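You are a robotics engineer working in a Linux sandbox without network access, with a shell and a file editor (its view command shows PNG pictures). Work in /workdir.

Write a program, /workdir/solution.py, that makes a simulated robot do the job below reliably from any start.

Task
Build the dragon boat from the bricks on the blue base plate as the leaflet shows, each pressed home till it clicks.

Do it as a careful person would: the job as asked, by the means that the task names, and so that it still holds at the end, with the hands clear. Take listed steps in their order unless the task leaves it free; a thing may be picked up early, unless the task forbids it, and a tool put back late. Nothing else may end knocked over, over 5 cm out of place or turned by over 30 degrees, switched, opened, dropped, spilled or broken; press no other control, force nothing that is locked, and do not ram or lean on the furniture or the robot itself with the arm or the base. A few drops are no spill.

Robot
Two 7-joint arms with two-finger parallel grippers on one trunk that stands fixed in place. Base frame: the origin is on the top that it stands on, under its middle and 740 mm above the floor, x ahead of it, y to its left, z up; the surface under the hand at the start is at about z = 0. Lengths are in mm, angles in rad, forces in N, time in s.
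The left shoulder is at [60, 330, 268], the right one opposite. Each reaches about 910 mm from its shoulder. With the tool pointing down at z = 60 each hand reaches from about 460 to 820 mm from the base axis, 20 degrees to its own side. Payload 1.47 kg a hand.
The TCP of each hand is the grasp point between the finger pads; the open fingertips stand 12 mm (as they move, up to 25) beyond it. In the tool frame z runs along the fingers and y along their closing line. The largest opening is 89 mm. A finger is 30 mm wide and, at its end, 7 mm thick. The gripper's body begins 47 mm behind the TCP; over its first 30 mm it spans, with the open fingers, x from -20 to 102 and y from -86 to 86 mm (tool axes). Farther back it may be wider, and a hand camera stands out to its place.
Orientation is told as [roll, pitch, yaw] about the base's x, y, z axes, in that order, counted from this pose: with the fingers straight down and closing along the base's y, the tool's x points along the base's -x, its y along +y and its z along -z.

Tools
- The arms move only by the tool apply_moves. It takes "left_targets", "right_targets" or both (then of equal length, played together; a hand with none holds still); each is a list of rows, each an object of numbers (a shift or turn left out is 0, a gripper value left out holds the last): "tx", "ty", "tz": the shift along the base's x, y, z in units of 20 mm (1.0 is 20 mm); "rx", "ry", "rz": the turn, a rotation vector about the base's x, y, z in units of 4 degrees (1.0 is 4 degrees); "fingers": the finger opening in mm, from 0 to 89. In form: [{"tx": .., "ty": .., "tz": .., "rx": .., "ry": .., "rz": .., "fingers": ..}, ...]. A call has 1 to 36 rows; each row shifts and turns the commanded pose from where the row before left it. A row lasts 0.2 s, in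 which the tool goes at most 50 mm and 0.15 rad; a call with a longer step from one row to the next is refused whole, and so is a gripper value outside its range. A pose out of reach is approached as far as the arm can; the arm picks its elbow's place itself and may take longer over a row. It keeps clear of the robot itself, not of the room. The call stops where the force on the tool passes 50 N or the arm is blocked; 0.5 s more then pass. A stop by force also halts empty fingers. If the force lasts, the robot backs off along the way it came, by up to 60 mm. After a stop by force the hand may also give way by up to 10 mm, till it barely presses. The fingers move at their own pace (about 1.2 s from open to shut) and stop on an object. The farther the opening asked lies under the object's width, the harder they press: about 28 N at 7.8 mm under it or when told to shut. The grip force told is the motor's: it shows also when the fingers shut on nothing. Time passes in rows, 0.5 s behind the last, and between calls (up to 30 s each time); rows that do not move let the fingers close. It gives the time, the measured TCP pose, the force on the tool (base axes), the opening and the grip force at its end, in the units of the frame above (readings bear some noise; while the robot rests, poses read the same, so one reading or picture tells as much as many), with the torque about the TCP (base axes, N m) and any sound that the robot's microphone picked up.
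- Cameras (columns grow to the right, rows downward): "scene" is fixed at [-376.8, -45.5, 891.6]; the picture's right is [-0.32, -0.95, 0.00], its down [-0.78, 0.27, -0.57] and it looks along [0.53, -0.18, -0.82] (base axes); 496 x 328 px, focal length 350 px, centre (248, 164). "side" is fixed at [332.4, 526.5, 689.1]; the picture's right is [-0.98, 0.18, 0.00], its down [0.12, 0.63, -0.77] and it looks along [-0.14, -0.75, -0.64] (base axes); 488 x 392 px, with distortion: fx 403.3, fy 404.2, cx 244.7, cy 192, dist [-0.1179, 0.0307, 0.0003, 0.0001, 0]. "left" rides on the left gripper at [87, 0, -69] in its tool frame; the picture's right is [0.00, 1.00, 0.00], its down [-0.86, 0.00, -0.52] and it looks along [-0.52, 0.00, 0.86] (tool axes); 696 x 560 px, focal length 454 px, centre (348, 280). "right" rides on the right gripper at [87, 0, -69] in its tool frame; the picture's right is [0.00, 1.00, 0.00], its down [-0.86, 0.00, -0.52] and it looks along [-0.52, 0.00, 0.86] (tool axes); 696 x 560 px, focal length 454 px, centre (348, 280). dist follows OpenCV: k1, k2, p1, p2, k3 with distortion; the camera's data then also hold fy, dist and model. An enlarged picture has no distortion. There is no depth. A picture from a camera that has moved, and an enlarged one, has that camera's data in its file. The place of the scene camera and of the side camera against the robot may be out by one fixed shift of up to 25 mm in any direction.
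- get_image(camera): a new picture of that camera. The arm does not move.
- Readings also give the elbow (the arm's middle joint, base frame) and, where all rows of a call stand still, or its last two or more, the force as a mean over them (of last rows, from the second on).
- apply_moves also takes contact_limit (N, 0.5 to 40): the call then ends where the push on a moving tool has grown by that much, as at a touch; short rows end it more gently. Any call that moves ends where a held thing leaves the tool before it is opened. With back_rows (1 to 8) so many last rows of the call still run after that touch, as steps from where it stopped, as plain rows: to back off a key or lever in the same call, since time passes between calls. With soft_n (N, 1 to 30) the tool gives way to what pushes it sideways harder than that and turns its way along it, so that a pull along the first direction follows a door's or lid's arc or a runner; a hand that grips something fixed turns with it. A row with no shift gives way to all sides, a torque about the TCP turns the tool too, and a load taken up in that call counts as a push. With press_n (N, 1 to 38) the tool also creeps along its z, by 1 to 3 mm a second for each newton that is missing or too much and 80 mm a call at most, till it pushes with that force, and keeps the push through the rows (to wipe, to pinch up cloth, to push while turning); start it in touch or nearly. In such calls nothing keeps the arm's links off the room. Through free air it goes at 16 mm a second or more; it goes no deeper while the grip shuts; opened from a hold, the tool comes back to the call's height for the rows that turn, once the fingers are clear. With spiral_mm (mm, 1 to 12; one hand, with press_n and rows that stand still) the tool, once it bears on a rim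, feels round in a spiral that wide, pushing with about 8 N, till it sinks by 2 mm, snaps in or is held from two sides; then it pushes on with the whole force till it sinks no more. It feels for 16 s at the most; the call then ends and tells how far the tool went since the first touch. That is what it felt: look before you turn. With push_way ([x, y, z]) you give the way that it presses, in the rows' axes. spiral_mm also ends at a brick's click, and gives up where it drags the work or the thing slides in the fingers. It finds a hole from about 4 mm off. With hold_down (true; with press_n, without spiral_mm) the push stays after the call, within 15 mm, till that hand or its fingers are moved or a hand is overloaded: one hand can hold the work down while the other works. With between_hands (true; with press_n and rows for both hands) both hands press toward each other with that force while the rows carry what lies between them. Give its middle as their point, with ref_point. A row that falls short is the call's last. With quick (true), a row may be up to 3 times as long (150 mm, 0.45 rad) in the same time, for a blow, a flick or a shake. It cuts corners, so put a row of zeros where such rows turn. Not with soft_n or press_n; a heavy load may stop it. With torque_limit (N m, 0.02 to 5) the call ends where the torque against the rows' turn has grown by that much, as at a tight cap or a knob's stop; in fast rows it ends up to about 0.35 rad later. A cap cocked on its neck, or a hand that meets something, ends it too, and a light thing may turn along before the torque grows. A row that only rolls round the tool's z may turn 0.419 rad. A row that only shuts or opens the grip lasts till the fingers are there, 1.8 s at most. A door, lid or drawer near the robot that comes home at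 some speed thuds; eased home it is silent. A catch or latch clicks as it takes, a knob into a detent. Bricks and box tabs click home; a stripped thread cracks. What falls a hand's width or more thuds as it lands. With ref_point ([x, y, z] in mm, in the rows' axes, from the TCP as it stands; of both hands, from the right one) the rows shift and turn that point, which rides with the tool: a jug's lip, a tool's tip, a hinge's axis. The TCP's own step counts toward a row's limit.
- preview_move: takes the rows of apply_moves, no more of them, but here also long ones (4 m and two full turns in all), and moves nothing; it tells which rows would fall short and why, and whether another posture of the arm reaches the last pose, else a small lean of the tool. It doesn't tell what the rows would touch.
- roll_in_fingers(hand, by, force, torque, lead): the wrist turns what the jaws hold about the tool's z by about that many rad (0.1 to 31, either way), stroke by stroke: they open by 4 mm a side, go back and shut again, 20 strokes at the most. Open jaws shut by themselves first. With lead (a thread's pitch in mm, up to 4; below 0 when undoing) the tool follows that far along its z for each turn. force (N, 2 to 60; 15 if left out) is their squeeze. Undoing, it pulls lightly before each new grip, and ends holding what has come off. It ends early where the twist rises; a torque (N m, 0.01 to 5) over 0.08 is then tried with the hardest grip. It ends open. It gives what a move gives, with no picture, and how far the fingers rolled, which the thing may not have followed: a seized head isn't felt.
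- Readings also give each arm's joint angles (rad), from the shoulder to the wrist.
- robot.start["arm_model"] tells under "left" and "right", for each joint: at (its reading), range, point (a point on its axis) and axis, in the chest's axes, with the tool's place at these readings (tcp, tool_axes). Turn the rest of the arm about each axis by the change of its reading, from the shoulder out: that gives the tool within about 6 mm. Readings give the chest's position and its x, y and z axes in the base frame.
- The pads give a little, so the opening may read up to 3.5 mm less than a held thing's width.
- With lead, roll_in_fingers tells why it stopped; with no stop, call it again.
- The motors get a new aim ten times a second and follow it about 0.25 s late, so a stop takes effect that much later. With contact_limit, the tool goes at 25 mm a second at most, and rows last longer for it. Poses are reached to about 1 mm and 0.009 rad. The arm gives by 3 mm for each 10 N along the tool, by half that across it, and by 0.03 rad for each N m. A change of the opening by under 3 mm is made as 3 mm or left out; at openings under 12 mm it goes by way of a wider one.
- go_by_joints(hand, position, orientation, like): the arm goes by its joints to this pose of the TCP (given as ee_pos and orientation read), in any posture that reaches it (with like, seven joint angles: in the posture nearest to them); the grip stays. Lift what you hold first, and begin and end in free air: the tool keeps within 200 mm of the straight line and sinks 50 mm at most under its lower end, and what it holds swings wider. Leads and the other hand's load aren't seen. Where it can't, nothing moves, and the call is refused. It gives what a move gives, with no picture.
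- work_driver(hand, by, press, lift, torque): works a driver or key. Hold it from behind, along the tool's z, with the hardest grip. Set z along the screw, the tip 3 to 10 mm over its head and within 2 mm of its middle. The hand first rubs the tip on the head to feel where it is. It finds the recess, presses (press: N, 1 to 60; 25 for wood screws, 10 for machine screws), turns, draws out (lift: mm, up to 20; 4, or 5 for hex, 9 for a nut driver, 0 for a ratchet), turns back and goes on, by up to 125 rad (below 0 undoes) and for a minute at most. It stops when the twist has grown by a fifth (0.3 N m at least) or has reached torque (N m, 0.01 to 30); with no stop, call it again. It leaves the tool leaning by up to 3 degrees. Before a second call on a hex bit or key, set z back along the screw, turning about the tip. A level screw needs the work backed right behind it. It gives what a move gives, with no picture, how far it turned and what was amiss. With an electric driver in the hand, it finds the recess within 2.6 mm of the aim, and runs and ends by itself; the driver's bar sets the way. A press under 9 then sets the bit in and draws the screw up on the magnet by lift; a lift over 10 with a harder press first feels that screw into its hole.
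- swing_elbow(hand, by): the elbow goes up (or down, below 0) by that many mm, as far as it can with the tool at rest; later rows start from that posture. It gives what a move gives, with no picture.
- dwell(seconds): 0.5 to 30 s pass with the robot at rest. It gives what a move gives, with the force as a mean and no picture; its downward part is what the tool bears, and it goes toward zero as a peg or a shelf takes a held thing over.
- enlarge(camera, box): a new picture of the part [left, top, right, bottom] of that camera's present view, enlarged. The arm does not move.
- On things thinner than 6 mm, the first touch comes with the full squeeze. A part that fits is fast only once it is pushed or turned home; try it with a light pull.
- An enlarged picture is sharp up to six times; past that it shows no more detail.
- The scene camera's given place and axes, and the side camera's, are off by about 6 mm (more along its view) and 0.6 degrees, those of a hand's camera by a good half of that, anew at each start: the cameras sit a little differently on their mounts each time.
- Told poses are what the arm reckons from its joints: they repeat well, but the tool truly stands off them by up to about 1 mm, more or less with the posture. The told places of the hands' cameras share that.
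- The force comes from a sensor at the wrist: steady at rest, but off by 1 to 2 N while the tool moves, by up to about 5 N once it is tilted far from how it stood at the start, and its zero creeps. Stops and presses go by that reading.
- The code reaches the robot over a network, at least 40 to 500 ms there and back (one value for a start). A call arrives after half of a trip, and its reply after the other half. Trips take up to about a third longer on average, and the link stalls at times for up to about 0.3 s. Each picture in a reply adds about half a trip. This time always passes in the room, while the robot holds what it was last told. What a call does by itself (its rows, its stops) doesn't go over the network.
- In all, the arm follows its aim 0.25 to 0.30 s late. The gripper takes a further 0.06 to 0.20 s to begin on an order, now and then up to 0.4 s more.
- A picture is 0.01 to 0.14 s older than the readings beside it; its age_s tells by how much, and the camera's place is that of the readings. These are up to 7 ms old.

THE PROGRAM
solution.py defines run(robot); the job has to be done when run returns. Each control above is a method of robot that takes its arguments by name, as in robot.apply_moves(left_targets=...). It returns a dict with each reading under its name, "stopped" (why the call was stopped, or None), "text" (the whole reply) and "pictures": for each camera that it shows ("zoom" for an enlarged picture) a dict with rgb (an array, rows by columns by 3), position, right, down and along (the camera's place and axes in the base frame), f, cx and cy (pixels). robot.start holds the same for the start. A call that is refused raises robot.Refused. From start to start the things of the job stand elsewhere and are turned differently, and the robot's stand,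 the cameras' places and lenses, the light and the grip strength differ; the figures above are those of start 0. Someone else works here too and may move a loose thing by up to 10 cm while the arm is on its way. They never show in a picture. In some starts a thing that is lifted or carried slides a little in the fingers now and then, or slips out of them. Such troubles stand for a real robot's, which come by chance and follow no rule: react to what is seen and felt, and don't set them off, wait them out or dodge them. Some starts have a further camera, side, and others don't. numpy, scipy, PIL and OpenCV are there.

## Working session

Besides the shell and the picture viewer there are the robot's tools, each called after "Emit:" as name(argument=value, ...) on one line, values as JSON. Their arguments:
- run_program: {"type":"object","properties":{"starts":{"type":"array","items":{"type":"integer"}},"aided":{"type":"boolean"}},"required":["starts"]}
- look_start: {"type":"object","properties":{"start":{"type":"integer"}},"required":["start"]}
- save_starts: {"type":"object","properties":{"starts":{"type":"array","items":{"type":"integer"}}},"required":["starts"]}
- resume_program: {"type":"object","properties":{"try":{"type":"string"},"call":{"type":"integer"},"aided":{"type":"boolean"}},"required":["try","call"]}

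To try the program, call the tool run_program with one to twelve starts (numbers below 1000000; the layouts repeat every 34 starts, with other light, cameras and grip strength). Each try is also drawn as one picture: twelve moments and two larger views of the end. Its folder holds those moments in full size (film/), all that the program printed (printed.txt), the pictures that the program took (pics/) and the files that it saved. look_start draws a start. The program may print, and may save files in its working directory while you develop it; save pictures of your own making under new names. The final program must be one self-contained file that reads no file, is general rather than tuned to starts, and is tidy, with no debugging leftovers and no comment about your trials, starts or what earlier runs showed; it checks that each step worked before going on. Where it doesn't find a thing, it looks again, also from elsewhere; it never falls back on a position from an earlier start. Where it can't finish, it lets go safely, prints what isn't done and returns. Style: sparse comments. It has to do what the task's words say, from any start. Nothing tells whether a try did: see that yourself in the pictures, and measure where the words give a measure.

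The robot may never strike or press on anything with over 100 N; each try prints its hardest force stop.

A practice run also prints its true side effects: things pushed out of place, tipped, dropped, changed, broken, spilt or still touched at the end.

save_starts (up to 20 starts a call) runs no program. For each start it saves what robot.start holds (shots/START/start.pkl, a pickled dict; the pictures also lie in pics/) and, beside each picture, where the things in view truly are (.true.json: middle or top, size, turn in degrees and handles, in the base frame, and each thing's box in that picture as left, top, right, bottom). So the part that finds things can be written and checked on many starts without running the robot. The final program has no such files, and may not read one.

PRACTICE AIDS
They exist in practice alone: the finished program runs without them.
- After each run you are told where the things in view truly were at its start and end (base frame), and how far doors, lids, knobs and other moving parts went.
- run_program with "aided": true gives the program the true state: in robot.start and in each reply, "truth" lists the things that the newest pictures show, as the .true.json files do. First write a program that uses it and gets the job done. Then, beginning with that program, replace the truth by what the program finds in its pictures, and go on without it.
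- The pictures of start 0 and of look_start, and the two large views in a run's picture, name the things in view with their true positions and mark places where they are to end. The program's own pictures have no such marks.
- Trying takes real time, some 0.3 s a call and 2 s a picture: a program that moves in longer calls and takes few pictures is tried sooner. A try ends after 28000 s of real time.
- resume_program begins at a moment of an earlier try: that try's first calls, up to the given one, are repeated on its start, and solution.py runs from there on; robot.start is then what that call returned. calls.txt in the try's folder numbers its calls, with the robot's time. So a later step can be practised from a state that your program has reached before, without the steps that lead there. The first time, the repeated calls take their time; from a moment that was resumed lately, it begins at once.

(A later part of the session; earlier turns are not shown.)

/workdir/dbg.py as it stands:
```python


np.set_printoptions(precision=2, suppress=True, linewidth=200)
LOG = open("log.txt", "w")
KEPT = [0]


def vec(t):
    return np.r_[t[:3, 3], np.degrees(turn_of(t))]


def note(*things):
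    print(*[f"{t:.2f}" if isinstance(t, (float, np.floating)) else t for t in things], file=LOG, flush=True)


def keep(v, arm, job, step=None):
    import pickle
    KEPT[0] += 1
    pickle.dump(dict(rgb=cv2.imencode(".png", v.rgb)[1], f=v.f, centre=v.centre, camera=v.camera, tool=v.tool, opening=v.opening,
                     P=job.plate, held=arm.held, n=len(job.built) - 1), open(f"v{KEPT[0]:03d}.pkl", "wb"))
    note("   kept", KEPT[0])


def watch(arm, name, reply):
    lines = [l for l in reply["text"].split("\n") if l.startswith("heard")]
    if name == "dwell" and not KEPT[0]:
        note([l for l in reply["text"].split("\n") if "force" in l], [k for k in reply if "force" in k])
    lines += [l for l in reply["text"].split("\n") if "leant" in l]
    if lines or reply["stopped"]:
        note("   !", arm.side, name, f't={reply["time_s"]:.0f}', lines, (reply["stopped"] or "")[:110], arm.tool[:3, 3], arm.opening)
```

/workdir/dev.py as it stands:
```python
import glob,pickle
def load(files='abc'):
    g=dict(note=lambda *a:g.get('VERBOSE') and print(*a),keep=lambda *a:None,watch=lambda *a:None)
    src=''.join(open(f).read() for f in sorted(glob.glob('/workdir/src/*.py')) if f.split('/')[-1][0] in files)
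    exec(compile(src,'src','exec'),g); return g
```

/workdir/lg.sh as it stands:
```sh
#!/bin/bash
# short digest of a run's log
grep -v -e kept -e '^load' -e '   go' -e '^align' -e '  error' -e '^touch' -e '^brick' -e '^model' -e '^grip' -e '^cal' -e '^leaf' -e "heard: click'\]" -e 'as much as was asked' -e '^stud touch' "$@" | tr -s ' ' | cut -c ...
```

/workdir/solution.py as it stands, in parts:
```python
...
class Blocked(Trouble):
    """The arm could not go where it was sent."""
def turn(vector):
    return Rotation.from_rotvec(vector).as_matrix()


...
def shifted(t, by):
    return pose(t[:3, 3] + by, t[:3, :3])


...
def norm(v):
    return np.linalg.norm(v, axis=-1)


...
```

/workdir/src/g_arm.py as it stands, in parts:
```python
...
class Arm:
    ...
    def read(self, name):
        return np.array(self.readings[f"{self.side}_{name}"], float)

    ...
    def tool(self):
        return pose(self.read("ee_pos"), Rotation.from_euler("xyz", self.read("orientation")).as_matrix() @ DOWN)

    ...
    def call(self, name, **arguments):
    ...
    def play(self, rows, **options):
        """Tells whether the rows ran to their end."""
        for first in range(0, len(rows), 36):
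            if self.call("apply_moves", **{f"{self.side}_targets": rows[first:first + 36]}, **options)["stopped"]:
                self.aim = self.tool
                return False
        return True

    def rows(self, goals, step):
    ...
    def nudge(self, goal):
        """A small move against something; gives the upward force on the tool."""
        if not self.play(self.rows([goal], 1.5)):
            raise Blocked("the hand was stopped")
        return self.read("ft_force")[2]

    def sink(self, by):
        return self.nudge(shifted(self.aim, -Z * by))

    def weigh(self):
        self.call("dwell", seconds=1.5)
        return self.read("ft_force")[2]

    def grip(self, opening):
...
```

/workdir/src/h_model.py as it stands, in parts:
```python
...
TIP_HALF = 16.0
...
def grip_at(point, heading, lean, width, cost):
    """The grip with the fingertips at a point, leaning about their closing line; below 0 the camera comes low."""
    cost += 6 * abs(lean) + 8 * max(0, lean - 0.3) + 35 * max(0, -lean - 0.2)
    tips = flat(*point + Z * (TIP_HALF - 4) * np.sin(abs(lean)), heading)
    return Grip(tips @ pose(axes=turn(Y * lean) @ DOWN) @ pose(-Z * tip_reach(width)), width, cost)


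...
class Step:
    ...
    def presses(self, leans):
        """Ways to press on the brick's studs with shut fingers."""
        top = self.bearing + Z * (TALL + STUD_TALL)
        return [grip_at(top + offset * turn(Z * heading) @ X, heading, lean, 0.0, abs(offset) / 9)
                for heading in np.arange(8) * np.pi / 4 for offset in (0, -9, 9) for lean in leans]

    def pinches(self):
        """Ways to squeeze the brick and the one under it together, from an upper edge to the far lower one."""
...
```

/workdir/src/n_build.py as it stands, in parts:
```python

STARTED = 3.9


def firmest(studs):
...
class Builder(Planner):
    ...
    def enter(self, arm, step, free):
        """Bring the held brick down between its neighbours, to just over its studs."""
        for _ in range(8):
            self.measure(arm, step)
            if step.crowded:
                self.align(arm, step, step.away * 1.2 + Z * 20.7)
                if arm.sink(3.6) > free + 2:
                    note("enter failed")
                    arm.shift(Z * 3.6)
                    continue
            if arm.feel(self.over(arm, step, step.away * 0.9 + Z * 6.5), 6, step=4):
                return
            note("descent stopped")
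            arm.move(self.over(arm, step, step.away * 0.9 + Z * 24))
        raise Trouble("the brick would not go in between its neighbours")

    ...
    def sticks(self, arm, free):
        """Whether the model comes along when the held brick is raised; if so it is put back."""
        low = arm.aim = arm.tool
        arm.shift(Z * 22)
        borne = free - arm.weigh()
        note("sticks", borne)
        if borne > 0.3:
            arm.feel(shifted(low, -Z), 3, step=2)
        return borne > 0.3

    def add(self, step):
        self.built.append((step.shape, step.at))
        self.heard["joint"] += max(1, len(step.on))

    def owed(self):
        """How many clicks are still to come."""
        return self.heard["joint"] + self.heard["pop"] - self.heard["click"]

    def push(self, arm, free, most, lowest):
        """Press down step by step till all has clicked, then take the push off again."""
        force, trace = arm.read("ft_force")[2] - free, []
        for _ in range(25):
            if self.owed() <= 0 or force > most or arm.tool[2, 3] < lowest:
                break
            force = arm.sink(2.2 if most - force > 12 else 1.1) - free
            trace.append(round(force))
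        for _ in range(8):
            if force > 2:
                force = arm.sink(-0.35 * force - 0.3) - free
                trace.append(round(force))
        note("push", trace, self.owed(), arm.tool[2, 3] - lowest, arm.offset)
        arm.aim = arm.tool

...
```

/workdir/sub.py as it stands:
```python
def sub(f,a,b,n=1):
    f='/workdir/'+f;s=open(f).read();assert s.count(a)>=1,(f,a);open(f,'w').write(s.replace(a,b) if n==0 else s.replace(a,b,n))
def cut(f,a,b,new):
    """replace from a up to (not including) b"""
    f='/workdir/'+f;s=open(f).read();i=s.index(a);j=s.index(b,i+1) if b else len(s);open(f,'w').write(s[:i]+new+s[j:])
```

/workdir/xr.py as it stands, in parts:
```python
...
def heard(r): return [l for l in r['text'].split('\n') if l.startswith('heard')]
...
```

```bash
cd /workdir && ./lg.sh runs/032_start0/log.txt | head -70; echo; ./lg.sh runs/032_start2/log.txt | head -70
```

```text
lookout right [ 0.51 0.1 -0.19 0.99 0.03 1.9 -0.02] 445
lookout left [ 2.69 -0.3 0.07 1.35 0.03 1.94 -0.03] 248
heading [255.4 63.3]
STEP red two-by-four right 5.59 [ 14.38 -0. 33.46 -179.1 0. 17.97]
['left_ft_force: [-0.5, -0.1, -0.2]', 'left_mean force: [-0.37, -0.12, -0.24]', 'left_gripper_force: 0.1', 'right_ft_force: [0.0, -0.2, 0.4]', 'right_mean force: [0.11, -
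STARTED at 0
push [10, 13, 17, 19, -1] 0 2.76 [-0.7 -0.4 -0.19]
STEP red two-by-four right 6.07 [ 4.88 -0. 33.46 -179.1 0. 17.97]
STARTED at 0
push [10, 14, 18, 22, -1] 0 3.02 [ 0. -0.7 -0.26]
STEP red two-by-three right 9.27 [ 29.87 0. 34.05 -0. -145.62 -0. ]
STARTED at 0
push [5, 5, 11, 15, 19, 0] 1 5.02 [ 0.4 0.4 -0.49]
SEAT red two-by-three 1
push [0, 0, 0, 0] 1 -0.06 [-0.36 -0.5 0.34]
SEAT red two-by-four 1
push [0, 0, 3, 8, 16, 22, 28, 32, 35, 38, 44, 0] 1 3.95 [-0.04 -0.04 -0.38]
SEAT red two-by-three 1
 ! right apply_moves t=315 ['heard: click, pop'] [ 156.7 -224.7 75.1] 0.00
push [0, 0, 2, 5, 12, 2] 0 2.06 [ 0.23 -0.09 0.25]
STEP red two-by-three right 5.27 [ -8. 0. 31.57 180. -0. 0. ]
STARTED at 0
push [9, 11, 10, 16, 1] 0 2.70 [0.4 0.2 0.94]
STEP yellow round right 3.79 [ 4.88 -0. 33.46 -179.1 0. 17.97]
STARTED at 0
push [9, 9, 16, 18, 22, 25, -1] 1 2.67 [ 0. 0.1 -0.12]
SEAT yellow round 1
push [0, 0, 4, 7, 14, 17, 20, 23, 26, 3, 0] 1 3.21 [-0.04 0.16 -0.81]
SEAT red two-by-four 1
push [0, 0, 0, 0, 2] 1 -1.45 [0.25 0.47 1.27]
SEAT yellow round 1
push [0, 0, 3, 8, 14, 20, 25, 32, 34, 37, 40, 42, 3, 0] 1 3.18 [ 0.37 -0.26 0.21]
SEAT red two-by-four 1
push [0, 0, 0, 0] 1 -0.18 [-0.04 0.15 0.27]
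TROUBLE the brick has not clicked home
SEAT yellow round 1
push [0, 0, 3, 7, 15, 17, 20, 23, 26, 2] 1 3.10 [-0.05 0.15 0.33]
SEAT red two-by-four 1
push [0, 0, 0, 0] 1 -0.72 [-0.17 0.18 -0.29]
SEAT yellow round 1
push [0, 0, 2, 7, 14, 19, 26, 31, 34, 37, 39, 42, 3, 0] 1 3.38 [-0.01 -0.32 0.27]
SEAT red two-by-four 1
push [0, 0, 0, 0] 1 -0.67 [ 0.03 0.62 -0.42]
TROUBLE the brick has not clicked home
SEAT yellow round 1
push [0, 0, 3, 8, 14, 17, 19, 22, 25, 3, 0] 1 3.34 [ 0.31 -0.05 -0.24]
SEAT red two-by-four 1
push [0, 0, 0, 0] 1 -0.23 [ 0.4 -0.55 0.08]
SEAT yellow round 1
push [0, 0, 2, 8, 14, 20, 26, 31, 32, 36, 39, 42, 3, 0] 1 2.78 [0.62 0.15 0.12]
SEAT red two-by-four 1
push [0, 0, 0, 0] 1 -0.45 [-0.35 1.01 -0.01]
TROUBLE the brick has not clicked home
SEAT yellow round 1
push [0, 0, 3, 8, 14, 16, 18, 22, 25, 7, 0] 1 4.21 [-0.22 0.04 -0.61]
SEAT red two-by-four 1
push [0, 0, 0, 0, 4, 1] 1 -1.21 [ 0.28 0.08 -0.07]
SEAT yellow round 1
push [0, 0, 2, 10, 14, 21, 26, 33, 35, 36, 40, 43, 4, 1] 1 3.19 [ 0.09 0.1 -0.06]
SEAT red two-by-four 1
push [0, 0, 0, 0] 1 -0.48 [-0.34 -0.24 -0.15]
TROUBLE the brick has not clicked home
SEAT yellow round 1
push [0, 0, 3, 7, 13, 16, 19, 23, 25, 2, 1] 1 3.38 [ 0.21 -0.43 0.3 ]
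SEAT red two-by-four 1
push [0, 0, 0, 0] 1 -0.23 [-0.14 0.41 0.08]
SEAT yellow round 1
push [0, 0, 3, 8, 15, 20, 26, 30, 33, 36, 39, 42, 3, 2] 1 3.07 [-0.04 -0.33 0.12]
SEAT red two-by-four 1
push [0, 0, 0, 0] 1 -0.39 [0.63 0.24 0.11]

lookout right [ 0.52 0.09 -0.19 1.01 0.02 1.88 -0.01] 457
heading [29.19 28.86]
STEP red two-by-four left 1.66 [ 0. 0. 31.57 0. 180. 0. ]
['left_ft_force: [0.2, 0.2, -0.3]', 'left_mean force: [0.26, 0.13, -0.36]', 'left_gripper_force: 28.3', 'right_ft_force: [0.1, -0.2, 0.0]', 'right_mean force: [0.11, -0.2
STARTED at 0
push [6, 9, 11, 15, 17, 17, 19, 21, 10, 5, 4, 2, 2] 0 1.68 [ 0. 0.4 -0.3]
STEP red two-by-four left 6.75 [ 9.57 0. 34.3 -0. -157.08 -0. ]
STARTED at 0
push [5, 8, 11, 14, 17, 18, 20, 24, 25, 28, 10, 7, 3, 2, 1] 0 0.77 [ 0.2 0.3 -0.58]
STEP red two-by-three right 2.79 [ 16. -0. 31.57 180. -0. 0. ]
STARTED at 0
push [5, 7, -1] 0 3.01 [ 0.6 0. -0.01]
STEP red two-by-three right 5.78 [ -3.12 0. 33.46 -179.1 0. 17.97]
TROUBLE the robot refused a move: it found no way there; nothing moved
STEP red two-by-three right 6.12 [-12.88 0. 33.46 179.1 -0. 17.97]
STARTED at 2
push [8, 11, 13, 15, 18, 20, 21, 23, 2, 1] 0 1.79 [-0.2 0.1 0.14]
STEP yellow round right 1.95 [ 0. 0. 31.57 180. -0. 0. ]
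LOAD [-0.31 0.15 -0.29 0.27 -0.47 -0.01] 0.68 31.60
STARTED at 0
push [7, 8, 13, 15, 18, 20, 20, 23, 27, 3, -1] 1 2.31 [-0.4 0.6 0.2]
SEAT yellow round 1
push [0, 0, 2, 5, 8, 10, 13, 16, 16, 18, 20, 21, 22, 23, 25, 10, 7, 4, 2, 1] 1 2.89 [0.44 0.08 0.45]
SEAT red two-by-four 1
push [0, 0, 2, 5, 8, 11, 13, 17, 20, 22, 24, 27, 30, 32, 34, 35, 37, 38, 39, 40, 19, 11, 6, 4, 3, 1] 1 2.70 [ 0.25 0.25 -0.06]
SEAT yellow round 1
push [0, 0, 1, 4, 7, 10, 12, 15, 19, 22, 24, 27, 30, 31, 32, 33, 36, 38, 39, 40, 18, 12, 6, 4, 2, 1] 1 2.32 [-0.44 0.14 0.02]
SEAT red two-by-four 1
push [0, 0, 2, 5, 8, 12, 14, 17, 20, 22, 26, 28, 29, 30, 32, 34, 35, 36, 38, 39, 40, 42, 18, 11, 8, 5, 3, 2] 1 3.10 [-0.53 0.74 0.03]
TROUBLE the brick has not clicked home
SEAT yellow round 1
push [0, 0, 2, 5, 8, 11, 13, 15, 17, 18, 20, 21, 23, 23, 25, 10, 6, 4, 3, 1] 1 2.98 [-0.06 -0.59 0.73]
SEAT red two-by-four 1
push [0, 0, 2, 5, 8, 11, 13, 17, 20, 22, 25, 27, 31, 32, 33, 35, 36, 37, 38, 40, 41, 19, 11, 7, 4, 2, 1] 1 2.53 [ 0.16 -0.13 0.19]
SEAT yellow round 1
push [0, 0, 1, 5, 7, 10, 13, 16, 19, 22, 25, 27, 30, 31, 34, 36, 36, 38, 40, 41, 16, 10, 7, 4, 2, 1] 1 2.73 [ 0.15 -0.07 0.52]
SEAT red two-by-four 1
push [0, 0, 2, 5, 8, 12, 15, 17, 20, 22, 25, 29, 31, 32, 32, 34, 35, 37, 38, 39, 42, 18, 10, 6, 4, 3, 1] 1 2.93 [0.2 0.11 0.1 ]
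TROUBLE the brick has not clicked home
SEAT yellow round 1
push [0, 0, 1, 5, 7, 10, 13, 14, 16, 17, 19, 20, 22, 23, 24, 10, 7, 4, 2, 2] 1 2.82 [ 0.18 -0.05 0.86]
SEAT red two-by-four 1
push [0, 0, 2, 4, 7, 10, 14, 17, 20, 22, 26, 29, 30, 32, 33, 34, 36, 37, 39, 39, 40, 20, 11, 7, 4, 2, 2] 1 3.04 [-0.06 0.17 -0.49]
SEAT yellow round 1
push [0, 0, 2, 5, 8, 10, 13, 15, 19, 22, 25, 28, 30, 31, 33, 34, 36, 38, 39, 40, 17, 11, 7, 5, 3, 2] 1 2.68 [-0.1 0.08 -0.39]
SEAT red two-by-four 1
push [0, 0, 0, 5, 7, 10, 13, 17, 19, 22, 24, 27, 30, 32, 34, 36, 37, 38, 39, 40, 19, 10, 6, 3, 3, 3, 1] 1 2.67 [ 0.34 -0.32 -0.95]
TROUBLE the brick has not clicked home
SEAT yellow round 1
push [0, 0, 1, 4, 7, 10, 13, 14, 15, 16, 18, 19, 22, 24, 24, 10, 6, 4, 3, 2] 1 2.37 [-0.13 0.11 0.3 ]
SEAT red two-by-four 1
push [0, 0, 2, 5, 7, 12, 14, 17, 20, 22, 25, 29, 31, 32, 33, 34, 36, 37, 39, 40, 19, 10, 6, 4, 2, 1] 1 3.14 [-0.08 0.24 -0.01]
SEAT yellow round 1
push [0, -1, 1, 5, 8, 10, 13, 15, 19, 22, 25, 28, 30, 32, 32, 34, 35, 38, 39, 39, 41, 17, 11, 7, 4, 3, 2] 1 2.49 [ 0.06 -0.17 0.84]
SEAT red two-by-four 1
push [0, 0, 1, 5, 7, 10, 14, 17, 20, 22, 25, 29, 30, 32, 32, 34, 36, 37, 38, 40, 41, 18, 10, 7, 4, 3, 1] 1 3.16 [ 0.1 -0.19 0.96]
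TROUBLE the brick has not clicked home
SEAT yellow round 1
push [0, 0, 2, 5, 8, 11, 13, 15, 16, 18, 20, 21, 23, 24, 26, 11, 6, 4, 3, 0] 1 2.78 [-0.04 0.15 -0.65]
SEAT red two-by-four 1
push [0, 0, 2, 4, 8, 10, 13, 17, 19, 22, 25, 27, 32, 32, 34, 35, 36, 38, 39, 40, 19, 10, 7, 4, 2, 1] 1 2.83 [0.47 0.06 0.04]
SEAT yellow round 1
push [0, 0, 2, 4, 8, 10, 13, 17, 20, 22, 25, 28, 31, 33, 34, 35, 37, 38, 40, 16, 10, 7, 4, 2, 1] 1 2.65 [ 0.05 0.54 -0.39]
SEAT red two-by-four 1
push [0, 0, 2, 5, 8, 10, 14, 17, 19, 22, 25, 28, 32, 33, 34, 36, 37, 38, 39, 41, 18, 10, 5, 4, 3, 1] 1 2.90 [-0.22 0.06 1.13]
TROUBLE the brick has not clicked home
SEAT yellow round 1
push [0, 0, 2, 5, 8, 10, 13, 16, 17, 19, 20, 21, 22, 24, 25, 10, 7, 4, 2, 0] 1 2.86 [-0.56 0.15 0.39]
SEAT red two-by-four 1
push [0, 0, 2, 6, 8, 11, 15, 18, 20, 23, 26, 29, 31, 32, 34, 35, 36, 38, 39, 40, 41, 18, 10, 6, 3, 3, 1] 1 2.92 [-0.33 0.49 0.43]
```

```bash
cd /workdir && grep -n -A60 'STEP red two-by-three right 9.27' runs/032_start0/log.txt | tr -s ' ' | cut -c1-170 | head -75; ls runs/032_start0 | head -20; ls runs/032_start0/pics | wc -l
```

```text
61:STEP red two-by-three right 9.27 [ 29.87 0. 34.05 -0. -145.62 -0. ]
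62- go right [-0.93 0.21 0.07 2.23 0.42 1.19 -2.63]
63-brick [-1.18 -0.09 -0.19 -0.01 -0.05 -0.07] 0.90
64-grip 31.50 27.8
65-load [ 0.99 0.04 -0.24 0.01 -0.35 0.58] 0.83 31.50
66- go right [ 1.37 -0.3 -0.6 2.64 -0.08 1.36 -2.96]
67-load [ 0.02 -0.07 -0.1 -0.14 0.38 -0.15] 0.84 31.50
68-model [ 1.39 0.28 -0.41 -0.25 -0.03 0.1 ] 0.96
69-load [ 0.07 0.05 0.03 -0.02 -0.49 -0.12] 0.81 31.50
70- error [ 0.94 0.59 26.81 0.15 -0.31 0.09] 0.81
71- kept 8
72-load [ 0.19 -0.11 -0.19 -0.1 -0.25 0.07] 0.79 31.50
73- error [ 0.74 0.21 5.71 -0.09 -0.14 -0.05] 0.71
74- kept 9
75-align 3 [ 0. 0.06 -0. ] [ 0.3 0.3 -0.5]
76-touch 5.60 drift [-0.16 -0.14 -0. ]
77-load [ 0.11 0.05 -0.08 -0.04 -0.18 -0.13] 0.82 31.50
78- error [ 0.17 0.1 3.36 -0.36 1.27 0.11] 0.67
79- kept 10
80-STARTED at 0
81-push [5, 5, 11, 15, 19, 0] 1 5.02 [ 0.4 0.4 -0.49]
82-SEAT red two-by-three 1
83- go right [ 1.15 -0.61 0.03 2.8 -0.1 1.33 2.88]
84-model [-0. 0.59 0.61 -0.14 -0.05 0. ] 0.94
85-push [0, 0, 0, 0] 1 -0.06 [-0.36 -0.5 0.34]
86-SEAT red two-by-four 1
87- go right [ 0.42 -0.86 0.42 2.94 0.33 1.25 -0.16]
88-model [-1.8 -0.48 0.05 0.05 -0.14 -0.04] 0.95
89-push [0, 0, 3, 8, 16, 22, 28, 32, 35, 38, 44, 0] 1 3.95 [-0.04 -0.04 -0.38]
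90-SEAT red two-by-three 1
91- go right [ 0.03 -0.81 0.38 2.87 0.4 1.45 -2.93]
92-model [ 1.02 -0.96 -0.27 -0.16 0.13 0.04] 0.93
93- ! right apply_moves t=315 ['heard: click, pop'] [ 156.7 -224.7 75.1] 0.00
94- ! right apply_moves t=318 ['heard: click'] [ 157.4 -224.2 74.6] 0.00
95-push [0, 0, 2, 5, 12, 2] 0 2.06 [ 0.23 -0.09 0.25]
96-STEP red two-by-three right 5.27 [ -8. 0. 31.57 180. -0. 0. ]
97- go right [ 1.11 -0.78 0.42 3.03 0.38 0.88 2.69]
98-brick [-0.86 0.56 -0.03 0.05 0.18 0.03] 0.91
99-grip 31.50 27.9
100-load [ 0.71 -0.01 -0.04 0.14 -0.32 0.1 ] 0.79 31.50
101- go right [ 0.8 -0.75 0. 2.95 -0.01 0.94 0.12]
102-load [ 0.03 0.01 -0.02 -0.17 0.12 -0.05] 0.84 31.50
103-model [-2.17 1.64 0.43 0.07 -0.07 -0.2 ] 0.96
104-load [ 0.16 0. -0.15 -0.02 0.13 0.02] 0.86 31.50
105- error [-0.54 0.31 27.24 -0.18 -0.32 0.02] 0.90
106- kept 11
107-load [-0.04 0.01 0.03 0.11 -0.04 0.04] 0.84 31.50
108- error [-0.33 0.72 6.56 0.36 -0. -0.03] 0.85
109- kept 12
110-align 2 [-0.11 0.03 0. ] [ 0. 0.4 -0.1]
111-touch 3.00 drift [ 0.3 0.05 -0. ]
112-load [ 0.01 -0. -0. 0.01 -0.03 0.02] 0.87 31.50
113- error [ 0.02 0.08 3.4 -0.75 0.5 -0.16] 0.86
114- kept 13
115-STARTED at 0
116- ! right apply_moves t=368 ['heard: click'] [ 225.3 -156.6 57.3] 31.50
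117-push [9, 11, 10, 16, 1] 0 2.70 [0.4 0.2 0.94]
118-STEP yellow round right 3.79 [ 4.88 -0. 33.46 -179.1 0. 17.97]
119- go right [ 0.97 -0.11 -0.03 2.6 -0.33 0.59 -1.75]
120-brick [-0.02 0.82 0.28 0.16 -0.01 0.09] 0.86
121-grip 31.50 28.0
calls.txt
film
film.png
log.txt
pics
printed.txt
s001_rest.pkl
s002_rest.pkl
s003_leaf.pkl
s004_leaf.pkl
s005_out.pkl
s006_zoomplate.pkl
s007_zoom.pkl
s008_zoom.pkl
s009_zoom.pkl
s010_zoom.pkl
s011_zoom.pkl
s012_zoom.pkl
s013_zoom.pkl
s014_zoom.pkl
352
```

```bash
cd /workdir && cat sub.py && python - <<'E'
from sub import *
sub('src/n_build.py','''        self.built.append((step.shape, step.at))
        self.heard["joint"] += max(1, len(step.on))
''','''        self.built.append((step.shape, step.at))
        self.heard["joint"] += 1
''')
sub('src/h_model.py','''        return [grip_at(top + offset * turn(Z * heading) @ X, heading, lean, 0.0, abs(offset) / 9)
                for heading in np.arange(8) * np.pi / 4 for offset in (0, -9, 9) for lean in leans]
''','''        return [grip_at(top + offset * turn(Z * heading) @ X, heading, lean, 0.0, abs(offset) / 9)
                for heading in np.arange(8) * np.pi / 4 for lean in leans
                for offset in ([-np.sign(lean) * (TIP_HALF - 4) * np.cos(lean)] if lean else [0, -9, 9])]
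''')
sub('src/g_arm.py','''        """A small move against something; gives the upward force on the tool."""
        if not self.play(self.rows([goal], 1.5)):
            raise Blocked("the hand was stopped")
        return self.read("ft_force")[2]

    def sink(self, by):
        return self.nudge(shifted(self.aim, -Z * by))

    def weigh(self):
        self.call("dwell", seconds=1.5)
        return self.read("ft_force")[2]
''','''        """A small move against something; gives the force on the tool."""
        if not self.play(self.rows([goal], 1.5)):
            raise Blocked("the hand was stopped")
        return self.read("ft_force")

    def sink(self, by, aside=0.0):
        return self.nudge(shifted(self.aim, aside - Z * by))

    def weigh(self):
        self.call("dwell", seconds=1.5)
        return self.read("mean force")
''')
sub('src/n_build.py','if arm.sink(3.6) > free + 2:','if (arm.sink(3.6) - free)[2] > 2:')
sub('src/n_build.py','borne = free - arm.weigh()','borne = (free - arm.weigh())[2]')
cut('src/n_build.py','        force, trace = arm.read("ft_force")[2] - free, []','        note("push"','''        force, trace = arm.read("ft_force") - free, []
        for _ in range(30):
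            if self.owed() <= 0 or force[2] > most or arm.tool[2, 3] < lowest:
                break
            force = arm.sink(2.2 if most - force[2] > 12 else 1.1, GIVE * force) - free
            trace.append("%.0f(%.0f)" % (force[2], norm(force[:2])))
        for _ in range(8):
            if force[2] > 2:
                force = arm.sink(-0.35 * force[2] - 0.3, GIVE * force) - free
                trace.append("%.0f(%.0f)" % (force[2], norm(force[:2])))
''')
sub('src/n_build.py','note("push", trace,','note("push", *trace, "|",')
sub('src/n_build.py','STARTED = 3.9\n','STARTED = 3.9\nGIVE = np.array([0.15, 0.15, 0.0])\n')
E
grep -n 'note("push"' -B14 -A3 src/n_build.py; cat src/*.py dbg.py e10.py > solution.py; python -c "import ast;ast.parse(open('solution.py').read())"
```

```text
def sub(f,a,b,n=1):
    f='/workdir/'+f;s=open(f).read();assert s.count(a)>=1,(f,a);open(f,'w').write(s.replace(a,b) if n==0 else s.replace(a,b,n))
def cut(f,a,b,new):
    """replace from a up to (not including) b"""
    f='/workdir/'+f;s=open(f).read();i=s.index(a);j=s.index(b,i+1) if b else len(s);open(f,'w').write(s[:i]+new+s[j:])
191-        return self.heard["joint"] + self.heard["pop"] - self.heard["click"]
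192-
193-    def push(self, arm, free, most, lowest):
194-        """Press down step by step till all has clicked, then take the push off again."""
195-        force, trace = arm.read("ft_force") - free, []
196-        for _ in range(30):
197-            if self.owed() <= 0 or force[2] > most or arm.tool[2, 3] < lowest:
198-                break
199-            force = arm.sink(2.2 if most - force[2] > 12 else 1.1, GIVE * force) - free
200-            trace.append("%.0f(%.0f)" % (force[2], norm(force[:2])))
201-        for _ in range(8):
202-            if force[2] > 2:
203-                force = arm.sink(-0.35 * force[2] - 0.3, GIVE * force) - free
204-                trace.append("%.0f(%.0f)" % (force[2], norm(force[:2])))
205:        note("push", *trace, "|", self.owed(), arm.tool[2, 3] - lowest, arm.offset)
206-        arm.aim = arm.tool
207-
208-    def come_over(self, step, grips, opening):
```

Emit:
run_program(starts=[0,2], aided=true)

```text
start 0: the program crashed; ended at 1253 s after 829 calls; force stops 0; side effects: none; picture: runs/033_start0/film.png
truly, at the start (base frame, mm): blue base plate middle [191.0, -188.0, 5.0], turned -140.0 degrees; red two-by-four brick middle [182.0, 132.0, 12.0], turned -43.0 degrees; red two-by-four brick middle [-23.0, -139.0, 12.0], turned -8.0 degrees; red two-by-three brick middle [359.0, -477.0, 12.0], turned 87.0 degrees; red two-by-three brick middle [89.0, -116.0, 12.0], turned -87.0 degrees; yellow round brick middle [323.0, -36.0, 12.0], turned -100.0 degrees; brown one-by-six brick middle [445.0, -173.0, 12.0], turned 40.0 degrees; brown one-by-six brick middle [-78.0, 83.0, 12.0], turned 128.0 degrees; green two-by-two sloped brick middle [463.0, -324.0, 12.0], turned 103.0 degrees;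 green two-by-two brick middle [355.0, -208.0, 12.0], turned 53.0 degrees; green two-by-three brick middle [305.0, -339.0, 12.0], turned 27.0 degrees; orange two-by-two sloped brick middle [416.0, -388.0, 12.0], turned -55.0 degrees; white round brick middle [148.0, -43.0, 12.0], turned -70.0 degrees; white round brick middle [38.0, 74.0, 12.0], turned -65.0 degrees; leaflet middle [448.0, 83.0, 133.0], turned -47.0 degrees
truly, at the end (base frame, mm): blue base plate middle [183.0, -194.0, 5.0], turned -140.0 degrees; red two-by-four brick middle [158.0, -214.0, 18.0], turned 40.0 degrees; red two-by-four brick middle [208.0, -173.0, 18.0], turned -140.0 degrees; red two-by-three brick middle [128.0, -239.0, 38.0], turned -140.0 degrees; red two-by-three brick middle [226.0, -158.0, 37.0], turned 40.0 degrees; yellow round brick middle [183.0, -193.0, 37.0], turned 130.0 degrees; brown one-by-six brick middle [329.0, -83.0, 12.0], turned -180.0 degrees; brown one-by-six brick middle [-78.0, 83.0, 12.0], turned 128.0 degrees; green two-by-two sloped brick middle [463.0, -324.0, 12.0], turned 103.0 degrees; green two-by-two brick middle [355.0, -208.0, 12.0], turned 53.0 degrees; green two-by-three brick middle [305.0, -339.0, 12.0], turned 27.0 degrees; orange two-by-two sloped brick middle [416.0, -388.0, 12.0], turned -55.0 degrees; white round brick middle [148.0, -43.0, 12.0], turned -70.0 degrees; white round brick middle [38.0, 74.0, 12.0], turned -65.0 degrees; leaflet middle [448.0, 83.0, 133.0], turned -47.0 degrees
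brown one-by-six: no hand can bring the brick to its place
brown one-by-six: no hand can bring the brick to its place
brown one-by-six: no hand can bring the brick to its place
brown one-by-six: no hand can bring the brick to its place
brown one-by-six: no hand can bring the brick to its place
brown one-by-six: no hand can bring the brick to its place
brown one-by-six: no hand can bring the brick to its place
brown one-by-six: no hand can bring the brick to its place
brown one-by-six: no hand can bring the brick to its place
brown one-by-six: no hand can bring the brick to its place
brown one-by-six: no hand can bring the brick to its place
brown one-by-six: no hand can bring the brick to its place
Traceback (most recent call last):
  File "solution.py", line 1588, in run
    for k in range(len(steps)): J.do_step(steps,k)
                                ~~~~~~~~~^^^^^^^^^
  File "solution.py", line 1488, in do_step
    self.place(holder or self.fetch(step), step)
                         ~~~~~~~~~~^^^^^^
  File "solution.py", line 1276, in fetch
    raise Trouble("no hand can bring the brick to its place")
<run_path>.Trouble: no hand can bring the brick to its place

start 2: the program crashed; ended at 589 s after 554 calls; force stops 0; side effects: none; picture: runs/033_start2/film.png
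truly, at the start (base frame, mm): blue base plate middle [327.0, -247.0, 5.0], turned -131.0 degrees; red two-by-four brick middle [203.0, -17.0, 12.0], turned 180.0 degrees; red two-by-four brick middle [-16.0, 176.0, 12.0], turned 127.0 degrees; red two-by-three brick middle [665.0, -440.0, 12.0], turned 38.0 degrees; red two-by-three brick middle [-44.0, -171.0, 12.0], turned -53.0 degrees; yellow round brick middle [517.0, -631.0, 12.0], turned 75.0 degrees; brown one-by-six brick middle [299.0, -59.0, 12.0], turned 136.0 degrees; brown one-by-six brick middle [246.0, -134.0, 12.0], turned 17.0 degrees; green two-by-two sloped brick middle [512.0, -492.0, 12.0], turned -24.0 degrees; green two-by-two brick middle [486.0, -202.0, 12.0], turned 131.0 degrees; green two-by-three brick middle [528.0, -338.0, 12.0], turned 115.0 degrees; orange two-by-two sloped brick middle [384.0, -340.0, 12.0], turned 63.0 degrees; white round brick middle [33.0, -102.0, 12.0], turned -141.0 degrees; white round brick middle [159.0, -286.0, 12.0], turned 83.0 degrees; leaflet middle [511.0, -8.0, 133.0], turned -50.0 degrees
truly, at the end (base frame, mm): blue base plate middle [310.0, -230.0, 5.0], turned -134.0 degrees; red two-by-four brick middle [288.0, -253.0, 18.0], turned 46.0 degrees; red two-by-four brick middle [333.0, -207.0, 18.0], turned -134.0 degrees; red two-by-three brick middle [260.0, -282.0, 37.0], turned 46.0 degrees; red two-by-three brick middle [349.0, -190.0, 37.0], turned 46.0 degrees; yellow round brick middle [310.0, -230.0, 37.0], turned 136.0 degrees; brown one-by-six brick middle [282.0, -259.0, 37.0], turned -44.0 degrees; brown one-by-six brick middle [327.0, -213.0, 37.0], turned 136.0 degrees; green two-by-two sloped brick middle [308.0, -340.0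, 6.0], turned 40.0 degrees; green two-by-two brick middle [486.0, -202.0, 12.0], turned 131.0 degrees; green two-by-three brick middle [528.0, -338.0, 12.0], turned 115.0 degrees; orange two-by-two sloped brick middle [384.0, -340.0, 12.0], turned 63.0 degrees; white round brick middle [33.0, -102.0, 12.0], turned -141.0 degrees; white round brick middle [159.0, -286.0, 12.0], turned 83.0 degrees
red two-by-three: the robot refused a move: it found no way there; nothing moved
red two-by-three: the robot refused a move: it found no way there; nothing moved
green slope: the plate has been moved
Traceback (most recent call last):
  File "solution.py", line 1588, in run
    for k in range(len(steps)): J.do_step(steps,k)
                                ~~~~~~~~~^^^^^^^^^
  File "solution.py", line 1481, in do_step
    self.search(steps[len(self.built) - 1:])
    ~~~~~~~~~~~^^^^^^^^^^^^^^^^^^^^^^^^^^^^^
  File "solution.py", line 1575, in search
    if t.get('tilt',0)>10 or c[2]>14: raise SystemError('tipped')
                                      ^^^^^^^^^^^^^^^^^^^^^^^^^^^
SystemError: tipped
```

```bash
cd /workdir && W=200 ./lg.sh runs/033_start0/log.txt | uniq | head -50; echo; W=200 ./lg.sh runs/033_start2/log.txt | head -70
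```

```text
lookout right [ 0.53 0.1 -0.2 1. 0.03 1.89 -0.02] 441
lookout left [ 2.7 -0.3 0.07 1.35 0.02 1.94 -0.02] 246
heading [255.4 63.3]
STEP red two-by-four right 5.59 [ 14.38 -0. 33.46 -179.1 0. 17.97]
['left_ft_force: [-0.1, -0.3, -0.2]', 'left_mean force: [-0.16, -0.25, -0.14]', 'left_gripper_force: 0.0', 'right_ft_force: [0.2, -0.4, 0.3]', 'right_mean force: [0.08, -0.27, 0.09]', 'right_gripper_f
STARTED at 0
push 10(3) 16(3) 17(4) 23(6) 28(6) -1(0) | 0 3.80 [ 0.51 -0.28 0.29]
STEP red two-by-four right 6.06 [ 4.88 -0. 33.46 -179.1 0. 17.97]
STARTED at 0
push 10(3) 15(4) 18(5) 19(4) 22(4) 1(0) | 0 2.50 [-0.26 -0.36 1.03]
STEP red two-by-three right 9.22 [ 29.87 0. 34.05 -0. -145.62 -0. ]
STARTED at 1
push 5(1) 6(1) 8(1) -1(0) | 0 3.91 [0.18 0.31 0.24]
STEP red two-by-three right 5.44 [ -8. 0. 31.57 180. -0. 0. ]
STARTED at 0
push 10(3) 11(3) 13(3) 1(0) | 0 2.72 [0.11 0.51 0.31]
STEP yellow round right 3.92 [ 4.88 -0. 33.46 -179.1 0. 17.97]
STARTED at 0
push 8(2) 9(2) 13(4) 0(0) | 0 2.24 [ 0.04 0.47 -0.14]
RELAY left 8.29 9.50 [ 0. 0. 28.99 0. 180. 0. ]
RELAY left 8.29 8.76 [ 0. 0. 28.99 180. -0. 0. ]
LOAD [ 1.3 -0.07 0.12 -0.32 -0.32 0.01] 0.82 15.60
RELAY left 8.29 8.76 [ 0. 0. 28.99 180. -0. 0. ]
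LOAD [ 1.38 -0.01 0.37 -0.14 -0.4 0.12] 0.80 15.60
TROUBLE no hand can bring the brick to its place
RELAY left 8.29 8.76 [ 0. 0. 28.99 180. -0. 0. ]
LOAD [ 1.21 -0.02 0.13 -0.16 -0.38 0.05] 0.80 15.60
RELAY left 8.29 8.76 [ 0. 0. 28.99 180. -0. 0. ]
LOAD [ 1.7 -0.04 0.14 -0.2 -0.41 0.02] 0.81 15.60
RELAY left 8.29 8.76 [ 0. 0. 28.99 180. -0. 0. ]
LOAD [ 1.28 -0.05 0.14 -0.21 -0.36 -0.01] 0.80 15.60
TROUBLE no hand can bring the brick to its place
RELAY left 8.29 8.76 [ 0. 0. 28.99 180. -0. 0. ]
LOAD [ 1.38 -0.1 0.39 -0.29 -0.46 0.03] 0.80 15.60
RELAY left 8.29 8.76 [ 0. 0. 28.99 180. -0. 0. ]
LOAD [ 1.43 -0.08 0.29 -0.2 -0.43 0.02] 0.81 15.60
RELAY left 8.29 8.76 [ 0. 0. 28.99 180. -0. 0. ]
LOAD [ 1.38 -0.07 0.35 -0.23 -0.4 -0.04] 0.81 15.60
TROUBLE no hand can bring the brick to its place
RELAY left 8.29 8.76 [ 0. 0. 28.99 180. -0. 0. ]
LOAD [ 1.23 0.03 0.28 0.05 -0.31 0.06] 0.81 15.60
RELAY left 8.29 8.76 [ 0. 0. 28.99 180. -0. 0. ]
LOAD [ 1.47 -0.1 0.39 -0.29 -0.43 0.04] 0.82 15.60
TROUBLE no hand can bring the brick to its place
RELAY left 8.29 8.76 [ 0. 0. 28.99 180. -0. 0. ]
LOAD [ 1.65 -0.05 0.29 -0.21 -0.45 0.03] 0.81 15.60
RELAY left 8.29 8.76 [ 0. 0. 28.99 180. -0. 0. ]
LOAD [ 1.35 -0.03 0.15 -0.2 -0.42 0.05] 0.80 15.60
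RELAY left 8.29 8.76 [ 0. 0. 28.99 180. -0. 0. ]
LOAD [ 1.45 -0.04 0.1 -0.17 -0.35 0.02] 0.81 15.60

lookout right [ 0.52 0.1 -0.2 1.01 0.02 1.89 -0.01] 457
heading [29.19 28.86]
STEP red two-by-four left 1.66 [ 0. 0. 31.57 0. 180. 0. ]
['left_ft_force: [0.0, -0.2, 0.0]', 'left_mean force: [0.14, 0.1, -0.06]', 'left_gripper_force: 27.8', 'right_ft_force: [0.0, -0.2, 0.1]', 'right_mean force: [0.02, -0.13, 0.13]', 'right_gripper_force
STARTED at 0
push 5(1) 8(3) 11(3) 13(3) 16(3) 17(5) 19(2) 21(4) 23(4) 25(5) 27(5) 12(3) 7(2) 6(0) 2(0) 2(0) | 0 0.90 [ 0.78 -0.33 0.93]
STEP red two-by-four left 6.75 [ 9.57 0. 34.3 -0. -157.08 -0. ]
STARTED at 1
push 4(1) 6(1) 9(3) 12(3) 15(4) 18(5) 17(3) 22(6) 24(5) 26(4) 28(5) 12(2) 6(1) 4(1) 2(1) 1(0) | 0 1.43 [ 0.13 -0.55 0.74]
STEP red two-by-three right 2.88 [ 16. -0. 31.57 180. -0. 0. ]
STARTED at 1
 ! right apply_moves t=211 ['heard: pop'] [ 285.1 -279.2 57.1] 31.60
push 5(1) 5(0) 7(1) 11(3) 14(4) 15(4) 2(1) 1(0) | 1 2.22 [ 0.03 -0. -0.42]
SEAT red two-by-three 1
push 0(0) 0(1) 2(1) 1(0) | 0 3.61 [ 0.08 -0.09 0.7 ]
STEP red two-by-three right 5.78 [ -3.12 0. 33.46 -179.1 0. 17.97]
TROUBLE the robot refused a move: it found no way there; nothing moved
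TROUBLE the robot refused a move: it found no way there; nothing moved
STEP red two-by-three right 3.19 [-12.88 0. 33.46 0. 168.54 0. ]
STARTED at 0
push 8(2) 10(3) 11(2) 17(3) 19(4) 21(5) 23(4) 24(3) 4(1) 0(0) | 0 1.61 [-0.86 -0.46 0.44]
STEP yellow round right 2.01 [ 0. 0. 31.57 180. -0. 0. ]
LOAD [-0.34 0.08 -0.33 0.22 -0.4 0.09] 0.68 31.60
STARTED at 0
push 7(2) 8(1) 10(2) 3(1) -1(0) | 0 2.58 [-0.66 -0.22 0.07]
STEP brown one-by-six left 4.61 [-35. 0. 31.99 180. -0. 0. ]
STARTED at 0
push 2(0) 3(0) 5(2) 1(1) | 1 3.58 [0. 0.18 0.11]
SEAT brown one-by-six 1
push 0(0) 2(0) 4(1) 4(1) 5(1) 3(0) 1(1) | 0 3.18 [-0.04 0.42 0.14]
STEP brown one-by-six left 4.85 [ 35. 0. 31.99 0. 180. 0. ]
STARTED at 0
push 5(1) 6(1) 3(1) 1(0) | 1 5.07 [-0.29 -0.03 -0.28]
SEAT brown one-by-six 1
push 0(0) 3(1) 5(1) 5(1) 2(1) 1(1) | 0 3.04 [-0.25 0.54 -0.74]
STEP green slope right 3.46 [ 4.88 -0. 33.46 -179.1 0. 17.97]
LOAD [-0.23 0.03 -0.67 0.12 -0.53 0.06] 0.67 31.60
LOAD [ 2.08 0.23 -0.18 0.88 -5.56 0.58] 0.48 31.60
LOAD [ 0.09 0.01 0.07 -0.26 -0.42 0.03] 0.50 31.60
LOAD [ 0.08 -0.12 -0.09 -0.31 0.07 -0.37] 0.53 31.60
 ! right apply_moves t=501 ['heard: pop'] [ 264.9 -292.8 82.3] 31.60
LOAD [ 0.08 0.01 -0.07 -0.33 0. -0.09] 0.47 31.60
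LOAD [-0.04 0.01 0.08 0.44 -0.12 0.18] 0.49 31.60
LOAD [-0. 0.06 -0.03 -0.03 0.07 0.08] 0.49 31.60
LOAD [-0.02 -0.1 0.01 0.12 0.06 -0.18] 0.42 31.60
LOAD [ 0.03 -0.03 -0.06 -0.08 0.01 -0.14] 0.46 31.60
LOAD [-0.22 -0.04 0.16 -0.44 0.1 -0.24] 0.47 31.60
STARTED at 3
SEAT green slope 2
pinch right 60.19 [ -4. -5.87 9.94 -144.48 -0. -0. ]
 squeeze 41.60 0.0 [ 0. -0.1 0.1]
 squeeze 38.40 0.5 [ 0.1 -0.3 0.2]
 squeeze 36.40 1.4 [ 0.2 -0.2 0.1]
 squeeze 36.40 24.6 [ 0.1 -0.4 0.4]
SEAT red two-by-three 2
push 0(0) 0(0) 0(0) 3(1) 6(2) 8(3) 8(2) 9(2) 9(1) 11(3) 12(2) 15(2) 16(3) 7(2) 4(1) 2(1) 1(0) | 1 0.44 [-0.45 0.41 0.15]
SEAT green slope 1
TROUBLE the plate has been moved
lookout right [ 0.35 -0.3 0. 1.36 0. 1.94 -0.01] 525
FOUND {'name': 'green two-by-two sloped brick', 'centre': [308.0, -340.0, 6.0], 'size': [32.0, 32.0, 23.0], 'yaw': 40.0, 'tilt': 140, 'foot_top_z': [-13.0, 26.0]}
```

```bash
cd /workdir && grep -A62 'STEP green slope' runs/033_start2/log.txt | tr -s ' ' | cut -c1-150; grep '^model' runs/033_start2/log.txt | tr -s ' '; cat t16.py; cat devv.py
```

```text
STEP green slope right 3.46 [ 4.88 -0. 33.46 -179.1 0. 17.97]
 go right [-0.36 0.39 0.01 1.87 0.01 1.08 0.06]
brick [-0.04 2.15 -0.6 0.09 0.07 0.2 ] 0.73
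grip 31.60 28.2
LOAD [-0.23 0.03 -0.67 0.12 -0.53 0.06] 0.67 31.60
 kept 29
 go right [ 0.3 -0.69 0.02 2.83 -0.09 1.17 -0.49]
LOAD [ 2.08 0.23 -0.18 0.88 -5.56 0.58] 0.48 31.60
 kept 30
model [ 0.01 1.32 -0.26 0.31 -0.25 -0.07] 0.93
LOAD [ 0.09 0.01 0.07 -0.26 -0.42 0.03] 0.50 31.60
 kept 31
 error [ 1.28 1.47 26.71 -0.77 0.33 0.02] 0.85
 kept 32
LOAD [ 0.08 -0.12 -0.09 -0.31 0.07 -0.37] 0.53 31.60
 kept 33
 error [ 0.57 0.48 6.6 -0.45 -0.22 0.46] 0.89
 kept 34
align 3 [-0.14 0.22 -0. ] [0.5 0.2 0. ]
 ! right apply_moves t=501 ['heard: pop'] [ 264.9 -292.8 82.3] 31.60
touch [-0.1 -1. 2. ] drift [ 0.02 -0.6 -0. ]
LOAD [ 0.08 0.01 -0.07 -0.33 0. -0.09] 0.47 31.60
 kept 35
 error [0.96 0.12 4.25 0.58 0.62 0.03] 0.76
 kept 36
align 0 [-0.14 -0.06 0. ] [0.1 0. 0. ]
touch [-0.3 -1. 2.1] drift [-0.06 0.06 -0. ]
LOAD [-0.04 0.01 0.08 0.44 -0.12 0.18] 0.49 31.60
 kept 37
 error [ 0.17 1.35 2.79 0.65 0.11 -0.22] 0.74
 kept 38
align 2 [ 0.06 -0.1 0. ] [-0.2 0.1 0.1]
LOAD [-0. 0.06 -0.03 -0.03 0.07 0.08] 0.49 31.60
 kept 39
 error [ 0.67 0.48 4.74 -1.24 -0.9 -0.27] 0.76
 kept 40
align 2 [ 0.18 -0.02 -0. ] [ 0. -0.1 0.1]
touch [ 0.2 -0.5 1.6] drift [ 0.47 0.05 -0. ]
LOAD [-0.02 -0.1 0.01 0.12 0.06 -0.18] 0.42 31.60
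 kept 41
 error [ 0.89 0.53 2.69 -0.59 -0.86 0.42] 0.77
 kept 42
align 3 [ 0. 0.08 -0. ] [ 0. 0. -0.1]
LOAD [ 0.03 -0.03 -0.06 -0.08 0.01 -0.14] 0.46 31.60
 kept 43
 error [ 0.25 0.81 4.21 -0.8 -0.38 0.06] 0.74
 kept 44
align 3 [ 0.09 0.17 -0. ] [ 0.2 -0.3 0. ]
touch [ 0.2 -0.4 2. ] drift [ 0.62 -0.36 -0. ]
LOAD [-0.22 -0.04 0.16 -0.44 0.1 -0.24] 0.47 31.60
 kept 45
 error [ 0.63 0.23 2.55 0.64 -1.18 0.31] 0.75
 kept 46
STARTED at 3
SEAT green slope 2
 go right [-0.23 -0.14 -0.03 2.56 0.27 1.3 -1.26]
model [ 0.1 0.08 0.19 0.05 -0.03 -0.04] 0.75
pinch right 60.19 [ -4. -5.87 9.94 -144.48 -0. -0. ]
 squeeze 41.60 0.0 [ 0. -0.1 0.1]
 squeeze 38.40 0.5 [ 0.1 -0.3 0.2]
 squeeze 36.40 1.4 [ 0.2 -0.2 0.1]
 squeeze 36.40 24.6 [ 0.1 -0.4 0.4]
SEAT red two-by-three 2
model [ 1.03 -0.67 0.38 -0.05 0.04 0.41] 0.98
model [ 2.63 5.52 -0.21 0.02 -0.08 -0.52] 0.96
model [ 1.02 6.46 -0.37 0.4 -0.08 0.08] 0.97
model [ 0.07 0.62 0.09 -0.26 -0.19 0.14] 0.90
model [-1. -0.59 -0.31 -0.28 -0.07 -0.05] 0.96
model [-3.97 3.78 -0.18 0.61 -0.06 0.34] 0.97
model [-2.13 0. 0.95 -0.14 0.03 0.01] 0.93
model [ 1.73 1.09 -0.31 -0.36 -0.25 -0.24] 0.84
model [-0.38 -0.05 0.1 -0.06 -0.28 0.09] 0.93
model [ 0.32 1.5 -0.23 -0.09 0.02 0.07] 0.84
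model [ 0.01 1.32 -0.26 0.31 -0.25 -0.07] 0.93
model [ 0.1 0.08 0.19 0.05 -0.03 -0.04] 0.75
model [ 4.3 2.58 2.67 -0.09 -0.2 -0.08] 0.14
from devv import *
import glob
def ldv(f):
    d=pickle.load(open(f,'rb'));d['rgb']=cv2.imdecode(d['rgb'],1)
    return View(dict(rgb=d['rgb'],f=d['f'],cx=d['centre'][0]+.5,cy=d['centre'][1]+.5),d['camera'],d['tool'],d['opening']),d
def show(f):
    v,d=ldv(f);steps=model_steps();built=[(PLATE,HOME)]+[(s.shape,s.at) for s in steps[:d['n']]];sh=steps[d['n']].shape;at=v.tool@d['held']
    return draw(v,[visible_edges(v,[(sh,HOME)],at),visible_edges(v,built,d['P'],[(sh,at)])],k=1)
if __name__=='__main__':
    ims=[cv2.resize(show(f),(int(sys.argv[2]),int(int(sys.argv[2])*.8))) for f in sys.argv[3:]];n=int(sys.argv[1])
    while len(ims)%n: ims.append(0*ims[0])
    cv2.imwrite('o.png',np.vstack([np.hstack(ims[i:i+n]) for i in range(0,len(ims),n)]))
import dev,pickle,time,sys
globals().update(dev.load('abcdefghijklmnop'))
np.set_printoptions(precision=2,suppress=True,linewidth=200)
MOUNT0=pose([87,0,-69],np.array([[0,1,0],[-0.8556,0,-0.5176],[-0.5176,0,0.8556]]).T)
def camof(p):
    return pose(p['position'],Rotation.from_matrix(np.c_[p['right'],p['down'],p['along']]).as_matrix())
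def toolof(last,h): return pose(last[h+'_ee_pos'],Rotation.from_euler('xyz',last[h+'_orientation']).as_matrix()@DOWN)
def mk(d):
    return View(d['pic'],camof(d['pic']),toolof(d['last'],d['hand']),d['last'][d['hand']+'_opening'])
NAMES={'red two-by-four brick':'red two-by-four','red two-by-three brick':'red two-by-three','yellow round brick':'yellow round','brown one-by-six brick':'brown one-by-six','green two-by-two sloped brick':'green slope','green two-by-two brick':'green two-by-two','green two-by-three brick':'green two-by-three','orange two-by-two sloped brick':'orange slope','white round brick':'white round'}
def draw(v,sets,box=None,k=3):
    im=cv2.resize(v.rgb[...,::-1],None,fx=k,fy=k,interpolation=cv2.INTER_CUBIC)
    for e,c in zip(sets,[(0,255,0),(0,255,255),(255,0,255),(255,255,0)]*5):
        for u in (v.project(e[:,0] if e.ndim==3 else e)+.5)*k-.5:
            if abs(u).max()<1e4: cv2.circle(im,(int(round(u[0]*16)),int(round(u[1]*16))),16,c,-1,cv2.LINE_AA,4)
    if box: im=im[box[1]*k:box[3]*k,box[0]*k:box[2]*k]
    return im
def ld(f):
    d=pickle.load(open(f,'rb'))
    return View(dict(rgb=d['rgb'],f=d['f'],cx=d['centre'][0]+.5,cy=d['centre'][1]+.5),d['camera'],d['tool'],d['opening']),d
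```

```bash
cd /workdir && python t16.py 2 696 runs/033_start2/v029.pkl runs/033_start2/v030.pkl runs/033_start2/v034.pkl runs/033_start2/v046.pkl
```

```text
(no output)
```

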